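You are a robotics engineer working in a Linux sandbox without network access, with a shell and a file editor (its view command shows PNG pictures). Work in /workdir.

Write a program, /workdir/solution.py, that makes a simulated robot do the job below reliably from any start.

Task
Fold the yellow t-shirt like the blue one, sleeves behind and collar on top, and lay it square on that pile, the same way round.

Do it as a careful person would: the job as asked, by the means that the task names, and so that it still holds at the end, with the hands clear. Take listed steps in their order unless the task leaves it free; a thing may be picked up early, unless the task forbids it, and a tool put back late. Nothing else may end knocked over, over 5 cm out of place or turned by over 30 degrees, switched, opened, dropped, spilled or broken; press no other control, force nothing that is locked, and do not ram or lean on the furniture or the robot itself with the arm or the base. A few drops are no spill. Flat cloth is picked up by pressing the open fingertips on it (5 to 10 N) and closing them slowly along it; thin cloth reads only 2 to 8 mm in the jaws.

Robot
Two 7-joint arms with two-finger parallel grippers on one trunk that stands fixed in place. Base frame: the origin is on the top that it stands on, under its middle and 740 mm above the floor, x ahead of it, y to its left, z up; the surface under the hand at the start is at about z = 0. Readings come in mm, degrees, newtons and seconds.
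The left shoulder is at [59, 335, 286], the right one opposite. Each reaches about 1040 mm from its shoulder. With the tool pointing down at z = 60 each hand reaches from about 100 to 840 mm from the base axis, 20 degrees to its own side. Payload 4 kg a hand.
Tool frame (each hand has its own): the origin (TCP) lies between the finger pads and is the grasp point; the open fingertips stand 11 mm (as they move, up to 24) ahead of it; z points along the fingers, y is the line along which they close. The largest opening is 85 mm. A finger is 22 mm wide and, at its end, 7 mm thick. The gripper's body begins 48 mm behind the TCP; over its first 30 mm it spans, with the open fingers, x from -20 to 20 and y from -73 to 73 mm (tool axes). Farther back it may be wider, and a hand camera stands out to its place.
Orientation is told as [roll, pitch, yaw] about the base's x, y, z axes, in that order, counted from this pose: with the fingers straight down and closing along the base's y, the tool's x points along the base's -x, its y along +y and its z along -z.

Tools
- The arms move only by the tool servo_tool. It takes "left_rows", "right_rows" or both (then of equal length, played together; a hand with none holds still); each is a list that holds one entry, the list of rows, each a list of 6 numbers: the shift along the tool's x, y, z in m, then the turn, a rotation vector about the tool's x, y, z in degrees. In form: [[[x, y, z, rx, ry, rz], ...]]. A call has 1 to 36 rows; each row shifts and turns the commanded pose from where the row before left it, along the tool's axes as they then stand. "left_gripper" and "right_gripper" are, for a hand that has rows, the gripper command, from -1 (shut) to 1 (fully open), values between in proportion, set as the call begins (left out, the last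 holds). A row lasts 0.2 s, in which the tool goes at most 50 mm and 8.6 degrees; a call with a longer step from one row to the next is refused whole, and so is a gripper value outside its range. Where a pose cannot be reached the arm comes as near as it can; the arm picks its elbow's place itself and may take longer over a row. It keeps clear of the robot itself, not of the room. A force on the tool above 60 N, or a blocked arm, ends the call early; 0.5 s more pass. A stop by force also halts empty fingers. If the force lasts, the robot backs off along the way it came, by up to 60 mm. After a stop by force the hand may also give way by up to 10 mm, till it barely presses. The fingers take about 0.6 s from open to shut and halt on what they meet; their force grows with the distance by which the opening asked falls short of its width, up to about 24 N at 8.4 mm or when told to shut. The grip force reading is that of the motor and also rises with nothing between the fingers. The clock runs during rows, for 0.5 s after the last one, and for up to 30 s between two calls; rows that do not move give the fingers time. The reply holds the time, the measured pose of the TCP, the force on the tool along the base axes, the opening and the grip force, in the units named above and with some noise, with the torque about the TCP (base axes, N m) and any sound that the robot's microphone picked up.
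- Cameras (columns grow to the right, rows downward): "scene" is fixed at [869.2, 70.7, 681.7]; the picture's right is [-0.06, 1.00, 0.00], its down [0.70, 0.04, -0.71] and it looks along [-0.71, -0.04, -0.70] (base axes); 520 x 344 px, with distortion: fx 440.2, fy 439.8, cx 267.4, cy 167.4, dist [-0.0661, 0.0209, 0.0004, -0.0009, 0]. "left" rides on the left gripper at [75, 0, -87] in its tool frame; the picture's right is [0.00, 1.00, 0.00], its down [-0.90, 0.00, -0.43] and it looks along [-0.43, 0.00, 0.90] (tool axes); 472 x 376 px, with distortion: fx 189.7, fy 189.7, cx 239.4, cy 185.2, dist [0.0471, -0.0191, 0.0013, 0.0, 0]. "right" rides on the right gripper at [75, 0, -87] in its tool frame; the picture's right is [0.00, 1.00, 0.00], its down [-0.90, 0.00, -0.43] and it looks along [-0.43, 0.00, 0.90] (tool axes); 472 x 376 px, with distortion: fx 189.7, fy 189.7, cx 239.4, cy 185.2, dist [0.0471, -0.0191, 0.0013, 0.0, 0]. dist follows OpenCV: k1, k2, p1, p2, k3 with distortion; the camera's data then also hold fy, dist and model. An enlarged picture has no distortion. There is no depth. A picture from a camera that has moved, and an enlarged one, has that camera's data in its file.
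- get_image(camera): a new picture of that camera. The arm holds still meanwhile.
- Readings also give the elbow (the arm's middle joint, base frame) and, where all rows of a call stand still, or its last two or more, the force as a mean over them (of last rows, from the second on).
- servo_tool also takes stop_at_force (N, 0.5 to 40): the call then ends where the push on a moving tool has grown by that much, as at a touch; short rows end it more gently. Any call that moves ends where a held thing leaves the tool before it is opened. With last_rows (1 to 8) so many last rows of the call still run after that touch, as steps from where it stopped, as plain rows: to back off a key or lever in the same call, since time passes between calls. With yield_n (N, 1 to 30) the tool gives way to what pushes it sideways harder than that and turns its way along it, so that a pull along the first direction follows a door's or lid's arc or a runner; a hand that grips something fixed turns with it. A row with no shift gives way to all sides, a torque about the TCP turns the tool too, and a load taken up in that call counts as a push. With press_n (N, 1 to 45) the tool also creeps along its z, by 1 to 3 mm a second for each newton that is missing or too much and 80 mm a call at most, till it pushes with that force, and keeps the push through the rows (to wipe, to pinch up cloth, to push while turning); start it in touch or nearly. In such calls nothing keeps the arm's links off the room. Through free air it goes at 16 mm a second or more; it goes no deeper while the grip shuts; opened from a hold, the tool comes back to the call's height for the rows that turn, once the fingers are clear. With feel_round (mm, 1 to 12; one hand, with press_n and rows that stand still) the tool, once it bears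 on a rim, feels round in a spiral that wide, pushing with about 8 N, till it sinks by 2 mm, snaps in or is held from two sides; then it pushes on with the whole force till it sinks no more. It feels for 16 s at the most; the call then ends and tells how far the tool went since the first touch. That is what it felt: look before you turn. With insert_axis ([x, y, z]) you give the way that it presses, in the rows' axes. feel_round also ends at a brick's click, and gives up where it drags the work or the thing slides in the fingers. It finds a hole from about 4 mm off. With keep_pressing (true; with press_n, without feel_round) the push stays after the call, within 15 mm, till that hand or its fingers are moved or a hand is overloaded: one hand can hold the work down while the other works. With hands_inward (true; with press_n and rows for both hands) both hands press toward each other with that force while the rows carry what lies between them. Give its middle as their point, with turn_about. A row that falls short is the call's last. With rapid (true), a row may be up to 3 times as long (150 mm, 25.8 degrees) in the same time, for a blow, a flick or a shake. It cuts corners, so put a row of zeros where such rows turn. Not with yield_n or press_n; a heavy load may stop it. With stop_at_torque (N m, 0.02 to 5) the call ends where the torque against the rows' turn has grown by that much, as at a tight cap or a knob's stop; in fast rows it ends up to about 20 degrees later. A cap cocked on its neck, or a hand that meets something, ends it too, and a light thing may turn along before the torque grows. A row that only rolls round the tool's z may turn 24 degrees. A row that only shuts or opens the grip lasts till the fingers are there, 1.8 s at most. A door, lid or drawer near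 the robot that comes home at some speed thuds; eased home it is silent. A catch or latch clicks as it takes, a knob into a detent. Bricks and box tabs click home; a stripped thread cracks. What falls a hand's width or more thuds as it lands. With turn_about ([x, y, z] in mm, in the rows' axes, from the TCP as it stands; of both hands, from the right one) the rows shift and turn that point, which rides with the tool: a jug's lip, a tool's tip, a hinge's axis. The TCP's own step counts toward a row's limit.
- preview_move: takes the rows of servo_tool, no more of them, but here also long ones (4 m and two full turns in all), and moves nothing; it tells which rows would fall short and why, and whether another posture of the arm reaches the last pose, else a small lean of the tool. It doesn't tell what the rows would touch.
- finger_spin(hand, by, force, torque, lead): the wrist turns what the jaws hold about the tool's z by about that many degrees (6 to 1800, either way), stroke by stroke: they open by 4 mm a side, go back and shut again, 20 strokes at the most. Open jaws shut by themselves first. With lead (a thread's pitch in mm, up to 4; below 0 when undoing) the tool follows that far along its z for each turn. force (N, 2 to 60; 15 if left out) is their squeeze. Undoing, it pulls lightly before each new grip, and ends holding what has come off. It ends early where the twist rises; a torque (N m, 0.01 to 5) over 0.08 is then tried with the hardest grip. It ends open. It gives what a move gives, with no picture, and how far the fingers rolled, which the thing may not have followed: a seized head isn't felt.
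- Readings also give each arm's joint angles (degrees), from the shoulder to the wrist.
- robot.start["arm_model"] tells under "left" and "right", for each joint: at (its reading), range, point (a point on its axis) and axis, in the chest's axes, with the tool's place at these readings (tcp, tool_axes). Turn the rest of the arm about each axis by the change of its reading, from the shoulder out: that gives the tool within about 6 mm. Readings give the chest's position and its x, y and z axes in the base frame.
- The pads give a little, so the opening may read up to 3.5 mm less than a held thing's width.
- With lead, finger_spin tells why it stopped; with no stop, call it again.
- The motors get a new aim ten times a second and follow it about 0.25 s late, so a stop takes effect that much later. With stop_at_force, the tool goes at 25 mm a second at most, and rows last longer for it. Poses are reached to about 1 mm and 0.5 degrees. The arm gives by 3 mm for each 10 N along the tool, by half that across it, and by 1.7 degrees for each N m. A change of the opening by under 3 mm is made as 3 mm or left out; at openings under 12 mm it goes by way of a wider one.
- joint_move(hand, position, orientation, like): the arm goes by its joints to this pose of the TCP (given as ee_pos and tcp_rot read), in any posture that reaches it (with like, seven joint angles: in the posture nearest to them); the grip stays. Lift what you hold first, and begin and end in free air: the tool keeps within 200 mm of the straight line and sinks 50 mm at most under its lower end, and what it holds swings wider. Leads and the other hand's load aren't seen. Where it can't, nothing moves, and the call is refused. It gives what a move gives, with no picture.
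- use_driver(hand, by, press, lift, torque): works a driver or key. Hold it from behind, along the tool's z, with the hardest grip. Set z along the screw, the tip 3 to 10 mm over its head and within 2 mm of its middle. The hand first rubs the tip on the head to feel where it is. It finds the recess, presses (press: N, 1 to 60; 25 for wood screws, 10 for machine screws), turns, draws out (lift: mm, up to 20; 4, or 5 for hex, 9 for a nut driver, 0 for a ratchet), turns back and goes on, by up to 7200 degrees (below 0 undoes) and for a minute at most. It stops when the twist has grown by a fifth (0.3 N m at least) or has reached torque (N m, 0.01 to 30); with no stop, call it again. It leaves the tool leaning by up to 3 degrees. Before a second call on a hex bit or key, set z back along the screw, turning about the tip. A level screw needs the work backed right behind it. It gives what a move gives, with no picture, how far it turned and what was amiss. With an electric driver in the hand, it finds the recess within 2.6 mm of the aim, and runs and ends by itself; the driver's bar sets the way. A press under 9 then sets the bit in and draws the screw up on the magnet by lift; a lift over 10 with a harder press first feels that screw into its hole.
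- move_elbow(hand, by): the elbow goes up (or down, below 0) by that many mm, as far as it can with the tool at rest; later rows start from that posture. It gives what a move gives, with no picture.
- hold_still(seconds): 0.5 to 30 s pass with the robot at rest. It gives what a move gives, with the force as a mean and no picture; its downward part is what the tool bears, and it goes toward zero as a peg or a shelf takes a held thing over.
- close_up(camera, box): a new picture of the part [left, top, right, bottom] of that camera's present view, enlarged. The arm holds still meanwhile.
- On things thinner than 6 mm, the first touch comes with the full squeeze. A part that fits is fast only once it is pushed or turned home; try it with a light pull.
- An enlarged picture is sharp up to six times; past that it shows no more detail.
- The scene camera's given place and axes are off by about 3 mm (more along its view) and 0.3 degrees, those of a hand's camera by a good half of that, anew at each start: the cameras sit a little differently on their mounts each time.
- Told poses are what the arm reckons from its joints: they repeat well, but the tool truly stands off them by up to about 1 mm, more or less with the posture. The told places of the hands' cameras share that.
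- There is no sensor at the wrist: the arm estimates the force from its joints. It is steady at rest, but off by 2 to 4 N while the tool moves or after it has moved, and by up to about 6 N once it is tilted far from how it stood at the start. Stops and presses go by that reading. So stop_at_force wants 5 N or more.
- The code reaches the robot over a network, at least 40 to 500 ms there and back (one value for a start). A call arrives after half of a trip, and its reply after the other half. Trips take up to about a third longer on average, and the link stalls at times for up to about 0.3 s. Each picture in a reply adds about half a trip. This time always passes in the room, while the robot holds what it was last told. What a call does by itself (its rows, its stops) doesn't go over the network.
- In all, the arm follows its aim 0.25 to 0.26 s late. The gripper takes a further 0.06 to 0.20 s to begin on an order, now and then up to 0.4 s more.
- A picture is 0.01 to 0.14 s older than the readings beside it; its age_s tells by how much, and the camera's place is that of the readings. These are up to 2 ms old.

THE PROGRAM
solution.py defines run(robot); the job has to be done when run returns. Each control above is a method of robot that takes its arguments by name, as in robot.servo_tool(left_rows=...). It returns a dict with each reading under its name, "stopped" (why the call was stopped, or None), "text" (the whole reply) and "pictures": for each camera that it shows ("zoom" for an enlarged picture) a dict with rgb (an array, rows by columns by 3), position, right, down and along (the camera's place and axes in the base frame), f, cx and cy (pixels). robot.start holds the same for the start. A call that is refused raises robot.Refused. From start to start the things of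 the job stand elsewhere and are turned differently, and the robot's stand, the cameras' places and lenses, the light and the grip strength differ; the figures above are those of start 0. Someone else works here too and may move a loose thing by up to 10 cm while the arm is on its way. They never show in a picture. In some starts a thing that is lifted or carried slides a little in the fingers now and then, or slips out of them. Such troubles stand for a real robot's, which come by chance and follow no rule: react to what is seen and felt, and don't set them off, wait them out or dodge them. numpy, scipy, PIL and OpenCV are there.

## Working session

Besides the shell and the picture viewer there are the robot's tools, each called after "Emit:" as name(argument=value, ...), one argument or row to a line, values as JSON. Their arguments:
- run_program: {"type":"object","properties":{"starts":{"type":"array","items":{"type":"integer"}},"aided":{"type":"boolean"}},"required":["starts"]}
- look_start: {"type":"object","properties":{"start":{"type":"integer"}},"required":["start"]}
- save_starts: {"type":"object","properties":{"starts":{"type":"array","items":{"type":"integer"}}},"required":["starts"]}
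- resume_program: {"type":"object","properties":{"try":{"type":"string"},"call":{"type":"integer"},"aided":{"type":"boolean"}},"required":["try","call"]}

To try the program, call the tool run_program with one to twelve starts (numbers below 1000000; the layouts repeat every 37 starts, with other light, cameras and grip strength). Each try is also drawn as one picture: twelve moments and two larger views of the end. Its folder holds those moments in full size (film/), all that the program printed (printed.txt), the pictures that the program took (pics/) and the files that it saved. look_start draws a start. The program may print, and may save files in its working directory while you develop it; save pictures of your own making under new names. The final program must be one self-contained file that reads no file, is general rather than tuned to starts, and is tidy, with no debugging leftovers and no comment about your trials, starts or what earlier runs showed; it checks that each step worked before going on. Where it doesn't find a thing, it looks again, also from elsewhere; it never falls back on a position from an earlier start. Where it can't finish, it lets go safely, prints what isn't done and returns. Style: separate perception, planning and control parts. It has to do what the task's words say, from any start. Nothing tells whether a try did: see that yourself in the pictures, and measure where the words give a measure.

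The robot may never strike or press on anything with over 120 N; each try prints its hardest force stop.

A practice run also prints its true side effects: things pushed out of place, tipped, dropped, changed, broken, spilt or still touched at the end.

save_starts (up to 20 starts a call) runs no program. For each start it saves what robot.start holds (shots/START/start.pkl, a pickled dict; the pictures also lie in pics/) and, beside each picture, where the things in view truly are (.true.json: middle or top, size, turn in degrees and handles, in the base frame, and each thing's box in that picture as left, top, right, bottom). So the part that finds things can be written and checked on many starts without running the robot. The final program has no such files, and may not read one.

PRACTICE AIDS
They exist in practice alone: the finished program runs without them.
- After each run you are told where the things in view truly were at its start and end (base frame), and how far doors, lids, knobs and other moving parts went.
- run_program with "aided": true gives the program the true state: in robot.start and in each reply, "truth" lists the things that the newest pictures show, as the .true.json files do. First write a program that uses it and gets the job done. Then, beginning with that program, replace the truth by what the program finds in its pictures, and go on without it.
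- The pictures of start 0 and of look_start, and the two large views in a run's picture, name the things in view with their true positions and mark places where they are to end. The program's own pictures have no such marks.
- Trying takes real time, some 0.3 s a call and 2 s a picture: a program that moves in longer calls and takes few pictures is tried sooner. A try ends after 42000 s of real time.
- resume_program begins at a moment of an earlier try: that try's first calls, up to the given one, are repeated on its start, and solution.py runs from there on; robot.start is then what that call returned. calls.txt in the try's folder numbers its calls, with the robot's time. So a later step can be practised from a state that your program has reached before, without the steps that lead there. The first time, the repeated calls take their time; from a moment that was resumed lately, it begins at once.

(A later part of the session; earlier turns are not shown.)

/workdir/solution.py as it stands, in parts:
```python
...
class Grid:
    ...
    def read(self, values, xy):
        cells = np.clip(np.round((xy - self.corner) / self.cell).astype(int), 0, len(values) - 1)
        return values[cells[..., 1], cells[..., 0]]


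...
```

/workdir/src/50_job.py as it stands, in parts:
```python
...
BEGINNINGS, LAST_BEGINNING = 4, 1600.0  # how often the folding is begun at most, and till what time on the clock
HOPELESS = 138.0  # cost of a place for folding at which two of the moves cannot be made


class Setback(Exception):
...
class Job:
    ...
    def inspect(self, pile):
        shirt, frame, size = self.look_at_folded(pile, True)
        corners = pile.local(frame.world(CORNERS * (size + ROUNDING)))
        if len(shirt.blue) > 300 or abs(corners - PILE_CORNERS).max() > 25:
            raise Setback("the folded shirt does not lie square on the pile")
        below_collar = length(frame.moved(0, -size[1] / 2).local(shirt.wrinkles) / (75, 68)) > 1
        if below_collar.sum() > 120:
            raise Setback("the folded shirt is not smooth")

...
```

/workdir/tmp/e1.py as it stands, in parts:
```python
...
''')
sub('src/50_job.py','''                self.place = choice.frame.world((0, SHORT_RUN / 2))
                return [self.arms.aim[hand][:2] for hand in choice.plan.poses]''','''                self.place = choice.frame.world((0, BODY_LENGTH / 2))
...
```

```bash
cd /workdir && cat src/20_arm.py src/40_arms.py; ls runs | tail -30; ls runs/054_start2668 runs/054_start2668/pics
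```

```text
# ================================================================ planning: what the arms can do
# A pose is (x, y, z of the fingertips, heading of the hand's camera, lean toward x, lean toward y).

SHOULDER = {"left": np.array([59.0, 335.0, 286.0]), "right": np.array([59.0, -335.0, 286.0])}
UPPER_ARM, FOREARM, HAND, FINGER = 421.0, 314.0, 310.0, 24.0
JOINT_LOW = np.array([-175, -126, -175, 2, -175, -117, -175.0])
JOINT_HIGH = np.array([175, 126, 175, 145, 175, 117, 175.0])
JOINT_MARGIN = np.array([30, 20, 30, 7, 30, 14, 25.0])
JOINT_SIGN = {"left": np.array([-1, 1, 1, 1, 1, 1, 1.0]), "right": np.array([1, 1, -1, 1, -1, 1, -1.0])}
ELBOW_SWIVELS = np.array([-65, -32, 0, 32, 65.0])
SIDE_LEANS = (-18, 0, 18)
PARK = {"left": np.array([380, 520, 300, 0, 0, 0.0]), "right": np.array([380, -520, 300, 0, 0, 0.0])}
# An arm is a chain of balls from the shoulder to the fingers; the slack covers the model's error.
BALL_RADIUS = np.array([52, 50, 50, 50, 46, 46, 46, 46, 46, 46, 42, 34, 22, 22, 16.0])
BALL_SLACK = np.array([8, 15, 22, 30, 25, 20, 12, 6, 5, 4, 3, 3, 3, 3, 3.0])
TRUNK_FOOT = 85.0  # radius round the trunk that the arms keep the fingers out of, close to the table
FEASIBLE = 9.0  # highest cost of a plan that is carried out
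UP = np.array([0, 0, 1.0])


def tool_axes(pose):
    """The tool's x, y and z axes in a pose."""
    lean = np.radians(pose[..., 4:6])
    angle, toward, heading = length(lean), unit(lean), direction(pose[..., 3])
    share = dot(heading, toward)
    z = np.concatenate([toward * np.sin(angle), -np.cos(angle)], -1)
    x = np.concatenate([heading + toward * share * (np.cos(angle) - 1), share * np.sin(angle)], -1)
    return x, cross(z, x), z


def azimuth(hand, pose):
    return bearing(pose[..., :2] - SHOULDER[hand][:2])


def elbow_and_wrist(hand, pose, swivel=0.0):
    """Their places in a pose, with the elbow swung so far round from its highest place."""
    wrist = pose[..., :3] - tool_axes(pose)[2] * (HAND + FINGER)
    out = unit(wrist - SHOULDER[hand])
    span = np.clip(length(wrist - SHOULDER[hand]), 120, UPPER_ARM + FOREARM - 1)
    up = unit(UP - out * out[..., 2:])
    up = up * np.cos(np.radians(swivel)) + cross(out, up) * np.sin(np.radians(swivel))
    ahead = (UPPER_ARM ** 2 - FOREARM ** 2 + span ** 2) / (2 * span)
    return SHOULDER[hand] + out * ahead + up * np.sqrt(np.maximum(UPPER_ARM ** 2 - ahead ** 2, 0)), wrist


def strain(hand, pose, wanted_lean=0.0):
    """How far a pose lies outside the arm's easy range of stretch, wrist bend and lean."""
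    elbow, wrist = elbow_and_wrist(hand, pose)
    span = length(wrist - SHOULDER[hand])[..., 0]
    bend = np.degrees(np.arccos(np.clip(dot(unit(wrist - elbow), tool_axes(pose)[2])[..., 0], -1, 1)))
    return (np.maximum(span - 712, 0) + np.maximum(280 - span, 0) + 3 * np.maximum(bend - 102, 0)
            + 5 * np.maximum(length(pose[..., 4:6])[..., 0] - np.maximum(wanted_lean, 62), 0))


def lean_into_reach(hand, poses, level):
    """The poses with the least lean added that brings them in reach, and a cost for each.

    Poses marked level only lean about the line of closing, so that both fingers meet the table,
    and the fingertips' lower corner then takes the place of their middle.
    """
    outward, heading = unit(poses[:, :2] - SHOULDER[hand][:2]), direction(poses[:, 3])
    toward = np.where(level[:, None], heading * np.where(dot(heading, outward) < 0, -1, 1), outward)
    leans = np.arange(-40, 61, 2.0)
    options = np.repeat(poses[:, None], len(leans), 1)
    options[..., 4:6] += toward[:, None] * leans[:, None]
    strains = strain(hand, options, length(poses[:, 4:6]))
    rows, best = np.arange(len(poses)), np.argmin(strains + 0.1 * abs(leans), -1)
    poses = options[rows, best]
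    lean = length(poses[:, 4:])
    poses[level, :3] += np.hstack([unit(poses[:, 4:]) * np.minimum(lean / 2, 7), 10 * np.sin(np.radians(lean))])[level]
    return poses, 0.3 * strains[rows, best] + np.where(level, lean[:, 0] / 20, leans[best] / 32) ** 2


def dodge(poses):
    """The poses, with those well above the table moved out of the way of the arms' columns."""
    poses = poses.copy()
    for shoulder in SHOULDER.values():
        offset = poses[..., :2] - shoulder[:2]
        poses[..., :2] += unit(offset) * np.maximum(np.clip(poses[..., 2:3] * 1.6, 0, 132) - length(offset), 0)
    return poses


def joints_for(hand, pose, swivel=0.0):
    """The seven joint angles that give a pose."""

    def turn(a, b, axis):
        return np.degrees(np.arctan2(dot(cross(a, b), axis), dot(a, b)))

    elbow, wrist = elbow_and_wrist(hand, pose, swivel)
    _, y, z = tool_axes(pose)
    upper, fore = unit(elbow - SHOULDER[hand]), unit(wrist - elbow)
    axis4, axis2, axis6 = unit(cross(upper, fore)), unit(cross(UP, upper)), unit(cross(fore, z))
    axis2 = axis2 * np.where(dot(axis2, axis4) < 0, -1, 1)
    axis6 = axis6 * np.where(dot(axis6, axis4) < -0.3, -1, 1)
    return np.concatenate([turn(np.array([0, 1.0, 0]), axis2, UP), turn(UP, upper, axis2), turn(axis2, axis4, upper),
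                           turn(upper, fore, axis4), turn(axis4, axis6, fore), turn(fore, z, axis6),
                           turn(axis6, -y, z)], -1)


def forward(hand, joints):
    """Fingertip point, tool axes, and a point and the axis of each joint."""
    cos, sin = np.cos(np.radians(joints))[..., None], np.sin(np.radians(joints))[..., None]
    x, y, z = (np.zeros(joints.shape[:-1] + (3,)) + axis for axis in np.eye(3))
    point, points, axes = x * 0 + SHOULDER[hand], [], []
    for i in range(7):
        point = point + z * {3: UPPER_ARM, 5: FOREARM}.get(i, 0)
        points.append(point)
        axes.append(y if i % 2 else z)
        c, s = cos[..., i, :], sin[..., i, :]
        if i % 2:
            z, x = z * c + x * s, x * c - z * s
        else:
            x, y = x * c + y * s, y * c - x * s
    return point + z * (HAND + FINGER), (-x, -y, z), np.stack(points, -2), np.stack(axes, -2)


def follow(hand, joints, poses):
    """The joint angles along the poses when the arm follows them with the least joint motion."""
    course = []
    for pose in np.moveaxis(poses, -2, 0):
        goal = tool_axes(pose)
        for _ in range(2):
            tip, tool, points, axes = forward(hand, joints)
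            error = np.concatenate([(pose[..., :3] - tip) / 1000, sum(map(cross, tool, goal)) / 2], -1)
            effect = np.concatenate([cross(axes, (tip[..., None, :] - points) / 1000), axes], -1)
            damped = np.swapaxes(effect, -1, -2) @ effect + 1e-4 * np.eye(6)
            joints = joints + np.degrees(effect @ np.linalg.solve(damped, error[..., None]))[..., 0]
        course.append(joints)
    return np.stack(course, -2)


def balls(hand, joints):
    """Middles of the balls that stand for the upper arm, the forearm, the hand, its camera and its fingers."""
    tip, (x, y, z), points, _ = forward(hand, joints)
    shoulder, elbow, wrist = SHOULDER[hand], points[..., 3, :], points[..., 5, :]
    quarters = (0.25, 0.5, 0.75, 1)
    return np.stack([shoulder + (elbow - shoulder) * q for q in quarters]
                    + [elbow + (wrist - elbow) * q for q in quarters]
                    + [wrist + z * 80, wrist + z * 150, wrist + z * 215, tip - z * 125 + x * 75,
                       tip - z * 75 + y * 40, tip - z * 75 - y * 40, tip - z * 20], -2)


def crowding(gap, wanted):
    """A cost that begins where a gap is smaller than wanted, and rises steeply once it is closed."""
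    return 4 * np.maximum(1 - gap / wanted, 0) ** 2 + 0.3 * np.maximum(-gap, 0)


def room_cost(arm):
    """How close an arm comes to the trunk, the arms' feet and the table."""
    trunk = np.where(arm[..., 2] < 65, TRUNK_FOOT, 25)
    cost = crowding(length(arm[..., :2])[..., 0] - BALL_RADIUS - trunk, BALL_SLACK + 15).max(-1)
    for shoulder in SHOULDER.values():
        offset = arm[..., 8:, :] - shoulder
        offset[..., 2] = np.maximum(offset[..., 2] - 20, 0)
        cost = cost + crowding(length(offset)[..., 0] - BALL_RADIUS[8:] - 66, 20).max(-1)
    return cost + crowding(arm[..., :14, 2] - BALL_RADIUS[:14] * 0.8, np.repeat([120, 8], 7)).max(-1)


def pair_cost(arm, other):
    """How close two arms come to each other."""
    gap = length(arm[..., :, None, :] - other[..., None, :, :])[..., 0] - BALL_RADIUS[:, None] - BALL_RADIUS
    return crowding(gap, BALL_SLACK[:, None] + BALL_SLACK + 8).max((-1, -2))


def joint_cost(joints):
    return crowding(np.minimum(joints - JOINT_LOW, JOINT_HIGH - joints), JOINT_MARGIN).max(-1)


@dataclass
class Plan:
    """Poses for each hand that takes part, and the joint angles to begin with."""
    cost: float
    poses: dict
    joints: dict

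    @property
    def rating(self):
        """The cost as it counts in a sum over several moves."""
        return self.cost ** 2 / 4 if self.cost <= FEASIBLE else 60 + self.cost

    def part(self, first, last=None):
        return {hand: poses[first:last] for hand, poses in self.poses.items()}


def postures(hand, track, level, steps, start=None):
    """The ways for one arm to follow a track: poses, first joint angles, balls and costs at each step.

    With start, the present pose and joint angles, the arm goes on from there.
    """
    swivels = np.zeros(1) if start else ELBOW_SWIVELS
    poses, costs = [], []
    for side_lean in SIDE_LEANS:
        leaning = dodge(track)
        leaning[:, 4:] += direction(track[:, 3]) * side_lean
        leaning, cost = lean_into_reach(hand, leaning, level)
        for flip in (180 * round((start[0][3] - track[0, 3]) / 180),) if start else (0, 180):
            turned = leaning + (0, 0, 0, flip, 0, 0)
            if start:
                turned[0] = start[0]
            else:
                twist = turned[:, 3] - np.unwrap(azimuth(hand, turned), period=360)
                turned[:, 3] -= 360 * np.round((twist.max() + twist.min()) / 720)
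            poses += [turned] * len(swivels)
            costs += list((cost.max() + cost.mean()) / 2 + (swivels / 90) ** 2 + (side_lean / 40) ** 2)
    poses = np.array(poses)
    before = np.minimum(steps.astype(int), len(track) - 2)
    share = (steps - before)[:, None]
    first = np.tile(start[1], (len(poses), 1)) if start else joints_for(
        hand, poses[:, 0], np.resize(swivels, len(poses))[:, None])
    course = follow(hand, first, dodge(poses[:, before] * (1 - share) + poses[:, before + 1] * share))
    arm = balls(hand, course)
    jumps = abs(np.diff(course, axis=1, prepend=course[:, :1])).max(-1)
    cost = (room_cost(arm) + joint_cost(course) + 0.5 * crowding(abs(course[..., 5]), 15)
            + 0.1 * np.maximum(jumps - 25, 0) + np.array(costs)[:, None])
    return poses, course[:, 0], arm, np.nan_to_num(cost, nan=1e6)


def plan_tracks(tracks, level, starts=None):
    """The best hands and postures for one or two tracks of poses.

    With starts, a dict by hand in the order of the tracks, the arms go on from where they are.
    """
    strides = np.diff(tracks, axis=1)
    counts = np.maximum(length(strides[..., :3]) / 80, length(strides[..., 3:]) / 18).max(0)[:, 0].astype(int) + 1
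    steps = np.concatenate([[0]] + [i + np.arange(1, n + 1) / n for i, n in enumerate(counts)])
    orders = [tuple(starts)] if starts else [HANDS, HANDS[::-1]] if len(tracks) == 2 else [("left",), ("right",)]

    def crossing(hands):
        return sum(length(track[:, :2] - SHOULDER[hand][:2]).mean() for hand, track in zip(hands, tracks))

    best = Plan(np.inf, {}, {})
    for hands in sorted(orders, key=crossing):
        if len(hands) == 2 and crossing(hands) > min(map(crossing, orders)) + 0.8 * distance(*tracks[:, 0, :2]):
            continue
        ways = [postures(hand, track, level, steps, starts and starts[hand]) for hand, track in zip(hands, tracks)]
        alone = ways[0][3] if len(hands) == 1 else ways[0][3][:, None] + ways[1][3]
        ranking = np.argsort(alone.max(-1), axis=None)[:360]
        for batch in np.array_split(ranking, len(ranking) // 20 + 1):
            picks = np.unravel_index(batch, alone.shape[:-1])
            cost = alone[picks]
            if cost[0].max() > best.cost:
                break
            if len(hands) == 2:
                cost = cost + pair_cost(ways[0][2][picks[0]], ways[1][2][picks[1]])
            i = np.nanargmin(cost.max(-1))
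            if cost[i].max() < best.cost:
                best = Plan(float(cost[i].max()), {h: way[0][pick[i]] for h, way, pick in zip(hands, ways, picks)},
                            {h: way[1][pick[i]] for h, way, pick in zip(hands, ways, picks)})
    return best


def viewpoints(target, away):
    """Hands and poses, the best first, that see the target point from above and from so far away."""
    found = []
    for hand in HANDS:
        outward = unit(target[:2] - SHOULDER[hand][:2])
        twist, lean, side = (a.ravel() for a in np.meshgrid((-90, -45, 0, 45, 90), np.arange(-30, 46, 3), (-12, 0, 12)))
        poses = np.zeros((len(lean), 6))
        poses[:, 3] = bearing(outward) + twist
        poses[:, 4:] = outward * lean[:, None] + left_of(outward) * side[:, None]
        x, _, z = tool_axes(poses)
        sight = unit(z - 0.1 * x)
        poses[:, :3] = target - sight * away - x * 75 + z * (87 + FINGER)
        joints = joints_for(hand, poses)
        arm = balls(hand, joints)
        other = HANDS[hand == "left"]
        cost = (np.degrees(np.arccos(-sight[:, 2])) / 6 + abs(twist) / 90 + 0.3 * strain(hand, poses) + room_cost(arm)
                + joint_cost(joints) + pair_cost(arm, balls(other, joints_for(other, PARK[other]))))
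        best = np.nanargmin(cost)
        found.append((cost[best] + distance(target[:2], SHOULDER[hand][:2]) / 150, hand, poses[best]))
    return [(hand, pose) for _, hand, pose in by_cost(found)]


# ================================================================ control: the arms

TOOL_AT_REST = np.diag([-1.0, 1.0, -1.0])
RELEASE_OPENING = 28.0


def tool_frame(pose):
    """The TCP's place and the tool's rotation matrix."""
    axes = np.stack(tool_axes(pose), -1)
    return pose[:3] - axes[:, 2] * FINGER, axes


class Arms:
    """Moves the hands by poses and keeps the last readings."""

    def __init__(self, robot):
        self.robot, self.reply = robot, robot.start
        self.aim = {hand: self.pose(hand) for hand in HANDS}

    def call(self, tool, **arguments):
        self.reply = getattr(self.robot, tool)(**arguments)
        return self.reply["stopped"]

    def clock(self):
        return self.reply["clock"]

    def joints(self, hand):
        return np.array(self.reply[hand + "_joint angles"]) * JOINT_SIGN[hand]

    def width(self, hand):
        return self.reply[hand + "_width"]

    def grip_force(self, hand):
        return self.reply[hand + "_grasp_force"]

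    def force(self, hand):
        return np.array(self.reply[hand + "_ft_force"])

    def pose(self, hand, heading=0.0):
        """The measured pose, its heading counted within half a turn of the given one."""
        axes = Rotation.from_euler("xyz", self.reply[hand + "_tcp_rot"], degrees=True).as_matrix() @ TOOL_AT_REST
        lean = unit(axes[:2, 2]) * np.degrees(np.arccos(np.clip(-axes[2, 2], -1, 1)))
        upright = Rotation.from_rotvec([-lean[1], lean[0], 0], degrees=True).apply(axes[:, 0])
        tip = np.array(self.reply[hand + "_ee_pos"]) + axes[:, 2] * FINGER
        return np.array([*tip, nearest_turn(bearing(upright), heading), *lean])

    def glide(self, poses, stride=45.0, opening=None, **options):
        """Lead the hands together through their poses, by at most stride per row. Tells what stopped them."""
        hands = list(poses)
        corners = np.array([[self.aim[hand], *poses[hand]] for hand in hands])
        legs = np.diff(corners, axis=1)
        turn = 7.0 if options else 13.0
        counts = np.maximum(length(legs[..., :3]) / stride, length(legs[..., 3:]) / turn).max(0)[:, 0]
        course = np.concatenate([corners[:, :1]] + [
            dodge(corners[:, i, None] + legs[:, i, None] * (np.arange(1, n + 1) / n)[:, None])
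            for i, n in enumerate(np.maximum(np.ceil(counts), 1).astype(int))], 1)
        for first in range(0, course.shape[1] - 1, 36):
            arguments = dict(options) or {"rapid": True}
            for hand, part in zip(hands, course[:, first:first + 37]):
                frames = [tool_frame(pose) for pose in part]
                arguments[hand + "_rows"] = [[
                    [*(axes.T @ (next_place - place) / 1000).tolist(),
                     *Rotation.from_matrix(axes.T @ next_axes).as_rotvec(degrees=True).tolist()]
                    for (place, axes), (next_place, next_axes) in zip(frames, frames[1:])]]
                if opening is not None:
                    arguments[hand + "_gripper"] = opening / 42.5 - 1
            stopped = self.call("servo_tool", **arguments)
            for hand, part in zip(hands, course[:, first:first + 37]):
                measured = self.pose(hand, part[-1, 3])
                astray = distance(measured[:3], part[-1, :3]) > 12
                stopped = stopped or ("fell short" if astray and not options else None)
                self.aim[hand] = measured if stopped or "press_n" in options else part[-1]
            if stopped:
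                return stopped
        return None

    def swing(self, hand, pose, joints):
        """Move one arm by its joints. Tells whether it arrived."""
        place, axes = tool_frame(pose)
        if abs(joints - self.joints(hand)).max() > 8 or distance(self.aim[hand][:3], pose[:3]) > 3:
            orientation = Rotation.from_matrix(axes @ TOOL_AT_REST).as_euler("xyz", degrees=True)
            try:
                self.call("joint_move", hand=hand, position=place.tolist(), orientation=orientation.tolist(),
                          like=(joints * JOINT_SIGN[hand]).tolist())
            except self.robot.Refused:
                return False
            self.aim[hand] = self.pose(hand)
        self.aim[hand][3] = nearest_turn(self.aim[hand][3], pose[3])
        return distance(self.aim[hand][:3], pose[:3]) < 10

    def travel(self, poses, joints=()):
        """Bring the hands to their poses in turn; a hand without one is parked. Tells whether they arrived."""
        poses = {**PARK, **poses}
        goal = {hand: joints[hand] if hand in joints else joints_for(hand, poses[hand]) for hand in HANDS}
        share = np.linspace(0, 1, 12)[1:, None]
        swept = {hand: balls(hand, self.joints(hand) * (1 - share) + goal[hand] * share) for hand in HANDS}

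        def risk(order):
            one, other = order
            return max(pair_cost(swept[one], balls(other, self.joints(other))).max(),
                       pair_cost(swept[other], balls(one, goal[one])).max())

        order = min((HANDS, HANDS[::-1]), key=risk)
        if risk(order) < 3 and all(self.swing(hand, poses[hand], goal[hand]) for hand in order):
            return True
        for hands in (order, order[::-1]):
            for hand in (*hands, hands[0]):
                self.swing(hand, PARK[hand], joints_for(hand, PARK[hand]))
            if all(self.swing(hand, poses[hand], goal[hand]) for hand in hands):
                return True
        return False

    def lift_off(self, hands):
        """Open the hands where they are and lift them, each as far as it can."""
        self.glide({hand: [self.aim[hand] + (0, 0, rise, 0, 0, 0) for rise in (1, 3, 6, 20)] for hand in hands},
                   opening=RELEASE_OPENING)
        for hand in hands:
            above = self.aim[hand] * (1, 1, 0, 1, 1, 1) + (0, 0, max(self.aim[hand][2], 180), 0, 0, 0)
            if self.glide({hand: [above]}, 70):
                self.glide({hand: [above + np.r_[50 * unit((350, 0) - above[:2]), 0, 0, 0, 0]]}, 70)

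    def withdraw(self):
        """Let go of anything that is held, and park the hands."""
        try:
            low = [hand for hand in HANDS if self.width(hand) < 15 or self.aim[hand][2] < 120]
            if low:
                self.lift_off(low)
            parked = self.travel({})
        except self.robot.Refused:
            parked = False
        if not parked:
            print("The arms could not be parked.")

    def picture(self, camera):
        picture = self.robot.get_image(camera=camera)["pictures"][camera]
        return picture if camera == "scene" else dict(picture, free_rows=0.545 * len(picture["rgb"]))

    def close_up(self, hand, points):
        """An enlarged picture, by the hand's camera, of the part that holds these points."""
        whole = self.picture(hand)
        size = np.array(whole["rgb"].shape[1::-1])
        pixels = np.clip(np.stack(project(whole, points), -1), 0, size)
        extent = size * np.clip((np.ptp(pixels, axis=0) / size).max(), 0.2, 1)
        corner = np.clip((pixels.min(0) + pixels.max(0) - extent) / 2, 0, size - extent)
        box = [int(v) for v in (*corner, *(corner + extent))]
        part = self.robot.close_up(camera=hand, box=box)["pictures"]["zoom"]
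        rows = len(part["rgb"])
        return dict(part, free_rows=min(rows, (whole["free_rows"] - corner[1]) / extent[1] * rows))

    def look_down(self, centre, radius, height=0.0, choice=0):
        """An enlarged picture of a disc from above; choice 1 takes it with the second best hand."""
        for away in (max(2.15 * radius, 430), 400):
            for hand, pose in viewpoints(np.array([*centre, height]), away)[::-1 if choice else 1]:
                if self.travel({hand: pose}):
                    return self.close_up(hand, at_height(centre + radius * direction(np.arange(0, 360, 20)), height))
        return self.picture("scene")
050_start2372
051_start2520
051_start2557
051_start2594
051_start2631
052_start2594
053_start2689
053_start2690
053_start2691
053_start2692
053_start2693
053_start2694
053_start2695
053_start2696
053_start2697
053_start2698
053_start2699
053_start2700
054_start2664
054_start2665
054_start2666
054_start2667
054_start2668
054_start2669
054_start2670
054_start2671
054_start2672
054_start2673
054_start2674
054_start2675
runs/054_start2668:
calls.txt
film
film.png
pics
printed.txt
solution.py

runs/054_start2668/pics:
000_left.json
000_left.png
000_right.json
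000_right.png
000_scene.json
000_scene.png
005_left.json
005_left.png
006_right.json
006_right.png
007_scene.json
007_scene.png
011_left.json
011_left.png
012_zoom.json
012_zoom.png
015_left.json
015_left.png
016_zoom.json
016_zoom.png
022_right.json
022_right.png
023_left.json
023_left.png
037_right.json
037_right.png
038_zoom.json
038_zoom.png
043_right.json
043_right.png
044_left.json
044_left.png
054_right.json
054_right.png
055_zoom.json
055_zoom.png
059_right.json
059_right.png
060_left.json
060_left.png
070_right.json
070_right.png
071_zoom.json
071_zoom.png
074_right.json
074_right.png
075_left.json
075_left.png
086_left.json
086_left.png
087_zoom.json
087_zoom.png
090_left.json
090_left.png
091_right.json
091_right.png
101_left.json
101_left.png
102_zoom.json
102_zoom.png
106_right.json
106_right.png
107_zoom.json
107_zoom.png
110_left.json
110_left.png
119_left.json
119_left.png
120_zoom.json
120_zoom.png
123_right.json
123_right.png
124_zoom.json
124_zoom.png
128_left.json
128_left.png
137_left.json
137_left.png
138_zoom.json
138_zoom.png
```

View /workdir/tmp/ends_054.png

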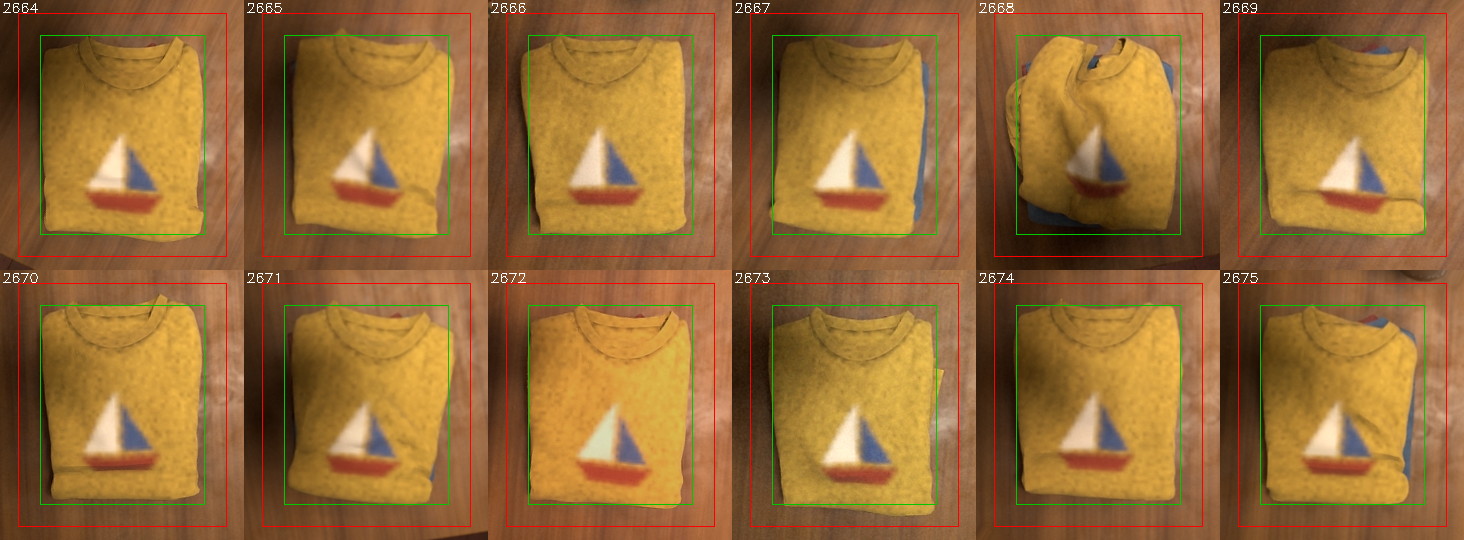

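```bash
cd /workdir && cp -r src src_bak12 && python3 - <<'E'
import re
p='src/50_job.py'; s=open(p).read()
s=s.replace("if below_collar.sum() > 120:","if below_collar.sum() > WRINKLED:")
s=s.replace("HOPELESS = 138.0  # cost of a place for folding at which two of the moves cannot be made\n","HOPELESS = 138.0  # cost of a place for folding at which two of the moves cannot be made\nWRINKLED = 90  # so many points in thin shadows on the chest tell of a pleat\n")
open(p,'w').write(s)
E
cat src/*.py > solution.py && diff solution.py tmp/final_053.py; python3 dev/lint.py | grep -v 'attr?' | head; python3 -c "import solution" && cp solution.py tmp/final_055.py; df -h /workdir | tail -1
```

```text
1515d1514
< WRINKLED = 90  # so many points in thin shadows on the chest tell of a pleat
1740c1739
<         if below_collar.sum() > WRINKLED:
---
>         if below_collar.sum() > 120:
1763 lines; longest 120 ; >120: 0
/dev/vda        252G  3.1G   79G   4% /
```

Emit:
run_program(
  starts=[2676,2677,2678,2679,2680,2681,2682,2683,2684,2685,2686,2687],
)

```text
start 2676: the program ran to its end; ended at 327 s after 115 calls; force stops 0; side effects: none; picture: runs/055_start2676/film.png
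truly, at the start (base frame, mm): yellow t-shirt middle [341.0, -167.0, 31.0], its own corners (two of the hem, then the upper outer ends) [[367.0, -185.0, 2.0], [356.0, -157.0, 1.0], [364.0, -63.0, 1.0], [272.0, -246.0, 2.0]], the middle of its top edge [290.0, -154.0, 2.0], 21% lying open; folded blue t-shirt middle [591.0, 104.0, 31.0], turned 69.0 degrees; folded red t-shirt middle [585.0, 116.0, 10.0], turned 66.0 degrees
truly, at the end (base frame, mm): yellow t-shirt middle [597.0, 95.0, 55.0], its own corners (two of the hem, then the upper outer ends) [[508.0, 85.0, 46.0], [540.0, 167.0, 50.0], [553.0, 76.0, 52.0], [560.0, 146.0, 67.0]], the middle of its top edge [476.0, 133.0, 42.0], 30% lying open
The yellow shirt lies folded on the pile.

start 2677: the program ran to its end; ended at 603 s after 203 calls; force stops 0; side effects: none; picture: runs/055_start2677/film.png
truly, at the start (base frame, mm): yellow t-shirt middle [227.0, 52.0, 31.0], its own corners (two of the hem, then the upper outer ends) [[257.0, 40.0, 2.0], [239.0, 64.0, 1.0], [227.0, 158.0, 1.0], [177.0, -40.0, 2.0]], the middle of its top edge [175.0, 54.0, 2.0], 21% lying open; folded blue t-shirt middle [591.0, 277.0, 31.0], turned 45.0 degrees; folded red t-shirt middle [590.0, 291.0, 10.0], turned 42.0 degrees
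truly, at the end (base frame, mm): yellow t-shirt middle [598.0, 277.0, 56.0], its own corners (two of the hem, then the upper outer ends) [[510.0, 293.0, 52.0], [568.0, 361.0, 49.0], [595.0, 322.0, 53.0], [613.0, 300.0, 58.0]], the middle of its top edge [515.0, 362.0, 42.0], 28% lying open; folded blue t-shirt middle [591.0, 277.0, 31.0], turned 45.0 degrees
The yellow shirt lies folded on the pile.

start 2678: the program ran to its end; ended at 271 s after 97 calls; force stops 0; side effects: none; picture: runs/055_start2678/film.png
truly, at the start (base frame, mm): yellow t-shirt middle [80.0, -134.0, 31.0], its own corners (two of the hem, then the upper outer ends) [[61.0, -160.0, 2.0], [89.0, -149.0, 1.0], [183.0, -162.0, 1.0], [5.0, -61.0, 2.0]], the middle of its top edge [96.0, -84.0, 2.0], 21% lying open; folded blue t-shirt middle [372.0, -454.0, 31.0], turned -16.0 degrees; folded red t-shirt middle [384.0, -449.0, 10.0], turned -18.0 degrees
truly, at the end (base frame, mm): yellow t-shirt middle [364.0, -455.0, 55.0], its own corners (two of the hem, then the upper outer ends) [[350.0, -378.0, 54.0], [412.0, -389.0, 54.0], [339.0, -406.0, 56.0], [347.0, -456.0, 56.0]], the middle of its top edge [388.0, -336.0, 39.0], 27% lying open; folded blue t-shirt middle [372.0, -454.0, 31.0], turned -16.0 degrees; folded red t-shirt middle [384.0, -449.0, 10.0], turned -18.0 degrees
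The yellow shirt lies folded on the pile.

start 2679: the program ran to its end; ended at 309 s after 113 calls; force stops 0; side effects: none; picture: runs/055_start2679/film.png
truly, at the start (base frame, mm): yellow t-shirt middle [300.0, -208.0, 31.0], its own corners (two of the hem, then the upper outer ends) [[319.0, -233.0, 2.0], [317.0, -203.0, 1.0], [354.0, -116.0, 1.0], [210.0, -262.0, 2.0]], the middle of its top edge [256.0, -180.0, 2.0], 21% lying open; folded blue t-shirt middle [498.0, 50.0, 31.0], turned 42.0 degrees; folded red t-shirt middle [499.0, 65.0, 10.0], turned 40.0 degrees
truly, at the end (base frame, mm): yellow t-shirt middle [504.0, 43.0, 57.0], its own corners (two of the hem, then the upper outer ends) [[432.0, 89.0, 47.0], [467.0, 101.0, 49.0], [508.0, 94.0, 54.0], [473.0, 93.0, 60.0]], the middle of its top edge [413.0, 122.0, 43.0], 25% lying open
The yellow shirt lies folded on the pile.

start 2680: the program ran to its end; ended at 349 s after 117 calls; force stops 0; side effects: none; picture: runs/055_start2680/film.png
truly, at the start (base frame, mm): yellow t-shirt middle [199.0, -140.0, 31.0], its own corners (two of the hem, then the upper outer ends) [[219.0, -166.0, 2.0], [216.0, -136.0, 1.0], [254.0, -49.0, 1.0], [109.0, -193.0, 2.0]], the middle of its top edge [155.0, -112.0, 2.0], 21% lying open; folded blue t-shirt middle [551.0, 191.0, 31.0], turned 33.0 degrees; folded red t-shirt middle [555.0, 206.0, 10.0], turned 30.0 degrees
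truly, at the end (base frame, mm): yellow t-shirt middle [562.0, 182.0, 55.0], its own corners (two of the hem, then the upper outer ends) [[489.0, 240.0, 53.0], [556.0, 282.0, 49.0], [510.0, 199.0, 52.0], [592.0, 232.0, 62.0]], the middle of its top edge [490.0, 275.0, 43.0], 28% lying open
The yellow shirt lies folded on the pile.

start 2681: the program ran to its end; ended at 309 s after 99 calls; force stops 0; side effects: none; picture: runs/055_start2681/film.png
truly, at the start (base frame, mm): yellow t-shirt middle [376.0, -13.0, 31.0], its own corners (two of the hem, then the upper outer ends) [[401.0, 8.0, 2.0], [371.0, 4.0, 1.0], [282.0, 37.0, 1.0], [434.0, -100.0, 2.0]], the middle of its top edge [350.0, -58.0, 2.0], 21% lying open; folded blue t-shirt middle [409.0, 347.0, 31.0], turned 73.0 degrees; folded red t-shirt middle [402.0, 357.0, 10.0], turned 70.0 degrees
truly, at the end (base frame, mm): yellow t-shirt middle [416.0, 345.0, 55.0], its own corners (two of the hem, then the upper outer ends) [[326.0, 352.0, 47.0], [350.0, 418.0, 48.0], [383.0, 340.0, 55.0], [412.0, 383.0, 62.0]], the middle of its top edge [296.0, 357.0, 43.0], 28% lying open; folded blue t-shirt middle [409.0, 347.0, 31.0], turned 73.0 degrees; folded red t-shirt middle [402.0, 357.0, 10.0], turned 70.0 degrees
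The yellow shirt lies folded on the pile.

start 2682: the program ran to its end; ended at 339 s after 114 calls; force stops 0; side effects: none; picture: runs/055_start2682/film.png
truly, at the start (base frame, mm): yellow t-shirt middle [383.0, -88.0, 31.0], its own corners (two of the hem, then the upper outer ends) [[414.0, -79.0, 2.0], [385.0, -71.0, 1.0], [316.0, -6.0, 1.0], [402.0, -192.0, 2.0]], the middle of its top edge [342.0, -120.0, 2.0], 20% lying open; folded blue t-shirt middle [369.0, 241.0, 31.0], turned 59.0 degrees; folded red t-shirt middle [366.0, 249.0, 10.0], turned 56.0 degrees
truly, at the end (base frame, mm): yellow t-shirt middle [370.0, 235.0, 55.0], its own corners (two of the hem, then the upper outer ends) [[263.0, 217.0, 45.0], [329.0, 309.0, 54.0], [310.0, 234.0, 47.0], [331.0, 286.0, 62.0]], the middle of its top edge [261.0, 292.0, 42.0], 30% lying open; folded blue t-shirt middle [369.0, 241.0, 31.0], turned 59.0 degrees; folded red t-shirt middle [366.0, 249.0, 10.0], turned 56.0 degrees
The yellow shirt lies folded on the pile.

start 2683: the program ran to its end; ended at 271 s after 98 calls; force stops 0; side effects: none; picture: runs/055_start2683/film.png
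truly, at the start (base frame, mm): yellow t-shirt middle [245.0, -158.0, 31.0], its own corners (two of the hem, then the upper outer ends) [[275.0, -169.0, 2.0], [257.0, -145.0, 1.0], [242.0, -52.0, 1.0], [197.0, -251.0, 2.0]], the middle of its top edge [192.0, -157.0, 2.0], 21% lying open; folded blue t-shirt middle [482.0, 48.0, 31.0], turned 74.0 degrees; folded red t-shirt middle [477.0, 61.0, 10.0], turned 72.0 degrees
truly, at the end (base frame, mm): yellow t-shirt middle [488.0, 46.0, 57.0], its own corners (two of the hem, then the upper outer ends) [[399.0, 14.0, 56.0], [429.0, 102.0, 60.0], [423.0, 46.0, 65.0], [456.0, 104.0, 66.0]], the middle of its top edge [371.0, 79.0, 41.0], 28% lying open
The yellow shirt lies folded on the pile.

start 2684: the program ran to its end; ended at 365 s after 114 calls; force stops 0; side effects: none; picture: runs/055_start2684/film.png
truly, at the start (base frame, mm): yellow t-shirt middle [397.0, -216.0, 31.0], its own corners (two of the hem, then the upper outer ends) [[426.0, -203.0, 2.0], [397.0, -198.0, 1.0], [320.0, -142.0, 1.0], [428.0, -316.0, 2.0]], the middle of its top edge [359.0, -252.0, 2.0], 21% lying open; folded blue t-shirt middle [470.0, 229.0, 31.0], turned 81.0 degrees
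truly, at the end (base frame, mm): yellow t-shirt middle [477.0, 226.0, 55.0], its own corners (two of the hem, then the upper outer ends) [[386.0, 207.0, 47.0], [413.0, 284.0, 56.0], [439.0, 258.0, 58.0], [439.0, 277.0, 70.0]], the middle of its top edge [354.0, 233.0, 43.0], 28% lying open; folded blue t-shirt middle [470.0, 229.0, 31.0], turned 81.0 degrees; folded red t-shirt middle [461.0, 244.0, 10.0], turned 79.0 degrees
The yellow shirt lies folded on the pile.

start 2685: the program ran to its end; ended at 455 s after 156 calls; force stops 0; side effects: none; picture: runs/055_start2685/film.png
truly, at the start (base frame, mm): yellow t-shirt middle [335.0, -112.0, 31.0], its own corners (two of the hem, then the upper outer ends) [[361.0, -92.0, 2.0], [331.0, -95.0, 1.0], [243.0, -58.0, 1.0], [390.0, -201.0, 2.0]], the middle of its top edge [308.0, -156.0, 2.0], 21% lying open; folded blue t-shirt middle [439.0, 199.0, 31.0], turned 83.0 degrees; folded red t-shirt middle [430.0, 215.0, 10.0], turned 80.0 degrees
truly, at the end (base frame, mm): yellow t-shirt middle [454.0, 194.0, 58.0], its own corners (two of the hem, then the upper outer ends) [[371.0, 184.0, 57.0], [371.0, 251.0, 58.0], [413.0, 192.0, 66.0], [433.0, 226.0, 75.0]], the middle of its top edge [351.0, 218.0, 43.0], 26% lying open; folded blue t-shirt middle [439.0, 199.0, 31.0], turned 83.0 degrees; folded red t-shirt middle [430.0, 215.0, 10.0], turned 80.0 degrees
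The yellow shirt lies folded on the pile.

start 2686: the program ran to its end; ended at 382 s after 126 calls; force stops 0; side effects: none; picture: runs/055_start2686/film.png
truly, at the start (base frame, mm): yellow t-shirt middle [313.0, 6.0, 31.0], its own corners (two of the hem, then the upper outer ends) [[346.0, 7.0, 2.0], [320.0, 22.0, 1.0], [271.0, 104.0, 1.0], [304.0, -98.0, 2.0]], the middle of its top edge [265.0, -13.0, 2.0], 21% lying open; folded blue t-shirt middle [310.0, 393.0, 31.0], turned 90.0 degrees; folded red t-shirt middle [300.0, 403.0, 10.0], turned 87.0 degrees
truly, at the end (base frame, mm): yellow t-shirt middle [327.0, 405.0, 58.0], its own corners (two of the hem, then the upper outer ends) [[240.0, 365.0, 64.0], [235.0, 447.0, 60.0], [341.0, 474.0, 53.0], [281.0, 430.0, 61.0]], the middle of its top edge [221.0, 404.0, 47.0], 25% lying open; folded blue t-shirt middle [310.0, 393.0, 31.0], turned 90.0 degrees; folded red t-shirt middle [300.0, 403.0, 10.0], turned 87.0 degrees
The yellow shirt lies folded on the pile.

start 2687: the program ran to its end; ended at 274 s after 100 calls; force stops 0; side effects: none; picture: runs/055_start2687/film.png
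truly, at the start (base frame, mm): yellow t-shirt middle [438.0, -13.0, 31.0], its own corners (two of the hem, then the upper outer ends) [[468.0, -1.0, 2.0], [438.0, 4.0, 1.0], [364.0, 64.0, 1.0], [465.0, -114.0, 2.0]], the middle of its top edge [399.0, -48.0, 2.0], 21% lying open; folded blue t-shirt middle [456.0, 332.0, 31.0], turned 108.0 degrees; folded red t-shirt middle [442.0, 332.0, 10.0], turned 105.0 degrees
truly, at the end (base frame, mm): yellow t-shirt middle [465.0, 333.0, 55.0], its own corners (two of the hem, then the upper outer ends) [[394.0, 291.0, 47.0], [382.0, 340.0, 46.0], [432.0, 300.0, 56.0], [399.0, 349.0, 64.0]], the middle of its top edge [352.0, 276.0, 41.0], 29% lying open; folded blue t-shirt middle [456.0, 332.0, 31.0], turned 108.0 degrees; folded red t-shirt middle [442.0, 332.0, 10.0], turned 105.0 degrees
The yellow shirt lies folded on the pile.
```

```bash
cd /workdir && OMP_NUM_THREADS=1 python3 dev/ends.py 055 && cp tmp/a.png tmp/ends_055.png; cat runs/055_start*/printed.txt | sort | uniq -c
```

```text
2676 L12 size [188. 231.] edges [-12.  -7.  -4.   1.] turn 2 out 5 wrinkles 16
2677 L13 size [184. 224.] edges [-0. -4. 11. -6.] turn -0 out 11 wrinkles 16
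2678 L14 size [170. 221.] edges [ -5.  -9. -12. -10.] turn 2 out 7 wrinkles 0
2679 L15 size [165. 223.] edges [ 8. -1. -6. -0.] turn 3 out 6 wrinkles 9
2680 L16 size [185. 221.] edges [ 9.  5. 13.  3.] turn 1 out 5 wrinkles 8
2681 L17 size [183. 223.] edges [-4. -7.  2. -6.] turn 3 out 6 wrinkles 15
2682 L18 size [188. 231.] edges [-15.  -9.  -5.  -3.] turn -1 out 8 wrinkles 8
2683 L19 size [173. 226.] edges [ 7. -4. -1. -1.] turn -1 out 6 wrinkles 8
2684 L20 size [179. 229.] edges [-4. -7. -2. -2.] turn 2 out 6 wrinkles 10
2685 L21 size [179. 213.] edges [-3. 13. -7.  3.] turn 2 out 5 wrinkles 19
2686 L22 size [178. 205.] edges [17. 19. 11.  2.] turn 0 out 5 wrinkles 13
2687 L23 size [175. 227.] edges [-5. -7. -3. -2.] turn 4 out 6 wrinkles 45
     12 The yellow shirt lies folded on the pile.
```

View /workdir/tmp/ends_055.png

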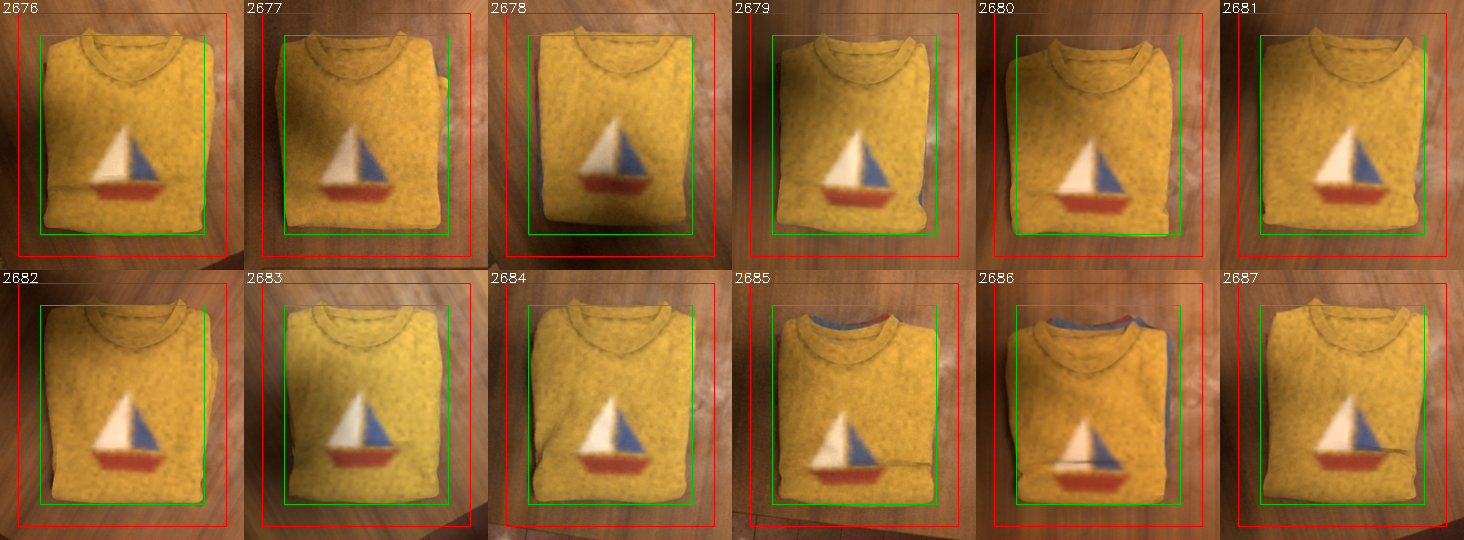

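Emit:
run_program(
  starts=[2705,2688],
)

```text
start 2705: the program ran to its end; ended at 1627 s after 530 calls; force stops 0; side effects: none; picture: runs/056_start2705/film.png
truly, at the start (base frame, mm): yellow t-shirt middle [124.0, 154.0, 31.0], its own corners (two of the hem, then the upper outer ends) [[147.0, 176.0, 2.0], [118.0, 170.0, 1.0], [27.0, 196.0, 1.0], [189.0, 71.0, 2.0]], the middle of its top edge [102.0, 106.0, 2.0], 21% lying open
truly, at the end (base frame, mm): yellow t-shirt middle [-113.0, 498.0, 59.0], its own corners (two of the hem, then the upper outer ends) [[-143.0, 423.0, 48.0], [-199.0, 466.0, 60.0], [-91.0, 445.0, 57.0], [-137.0, 473.0, 78.0]], the middle of its top edge [-163.0, 398.0, 66.0], 26% lying open
Beginning again: the folded shirt is not square
Beginning again: the folded shirt is not smooth
Beginning again: the folded shirt is not square
The yellow shirt lies folded on the pile.

start 2688: the program ran to its end; ended at 731 s after 268 calls; force stops 0; side effects: none; picture: runs/056_start2688/film.png
truly, at the start (base frame, mm): yellow t-shirt middle [365.0, -44.0, 31.0], its own corners (two of the hem, then the upper outer ends) [[397.0, -40.0, 2.0], [370.0, -27.0, 1.0], [312.0, 48.0, 1.0], [368.0, -149.0, 2.0]], the middle of its top edge [319.0, -69.0, 2.0], 21% lying open; folded blue t-shirt middle [343.0, 339.0, 31.0], turned 117.0 degrees; folded red t-shirt middle [330.0, 344.0, 10.0], turned 114.0 degrees
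truly, at the end (base frame, mm): yellow t-shirt middle [352.0, 339.0, 55.0], its own corners (two of the hem, then the upper outer ends) [[282.0, 286.0, 49.0], [257.0, 334.0, 45.0], [342.0, 283.0, 52.0], [297.0, 318.0, 67.0]], the middle of its top edge [244.0, 282.0, 43.0], 27% lying open; folded blue t-shirt middle [343.0, 339.0, 31.0], turned 117.0 degrees; folded red t-shirt middle [330.0, 344.0, 10.0], turned 114.0 degrees
Beginning again: a fold could not be made
The yellow shirt lies folded on the pile.
```

```bash
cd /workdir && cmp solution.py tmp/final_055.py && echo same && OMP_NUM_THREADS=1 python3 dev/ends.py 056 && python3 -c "
import cv2
a=cv2.imread('tmp/a.png'); cv2.imwrite('tmp/ends_056.png',cv2.resize(a[:,:488],None,fx=2,fy=2,interpolation=cv2.INTER_CUBIC))"; cat runs/056_start*/printed.txt; grep -n -i -E "stop|refus|short|left the" runs/056_start2688/calls.txt | cut -c1-200 | head -20
```

```text
same
2688 L24 size [173. 228.] edges [ -5. -10.  -7.  -3.] turn 1 out 10 wrinkles 12
2705 L4 size [175. 220.] edges [ 4. -3. -4. -7.] turn 2 out 3 wrinkles 25
Beginning again: a fold could not be made
The yellow shirt lies folded on the pile.
Beginning again: the folded shirt is not square
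Beginning again: the folded shirt is not smooth
Beginning again: the folded shirt is not square
The yellow shirt lies folded on the pile.
```

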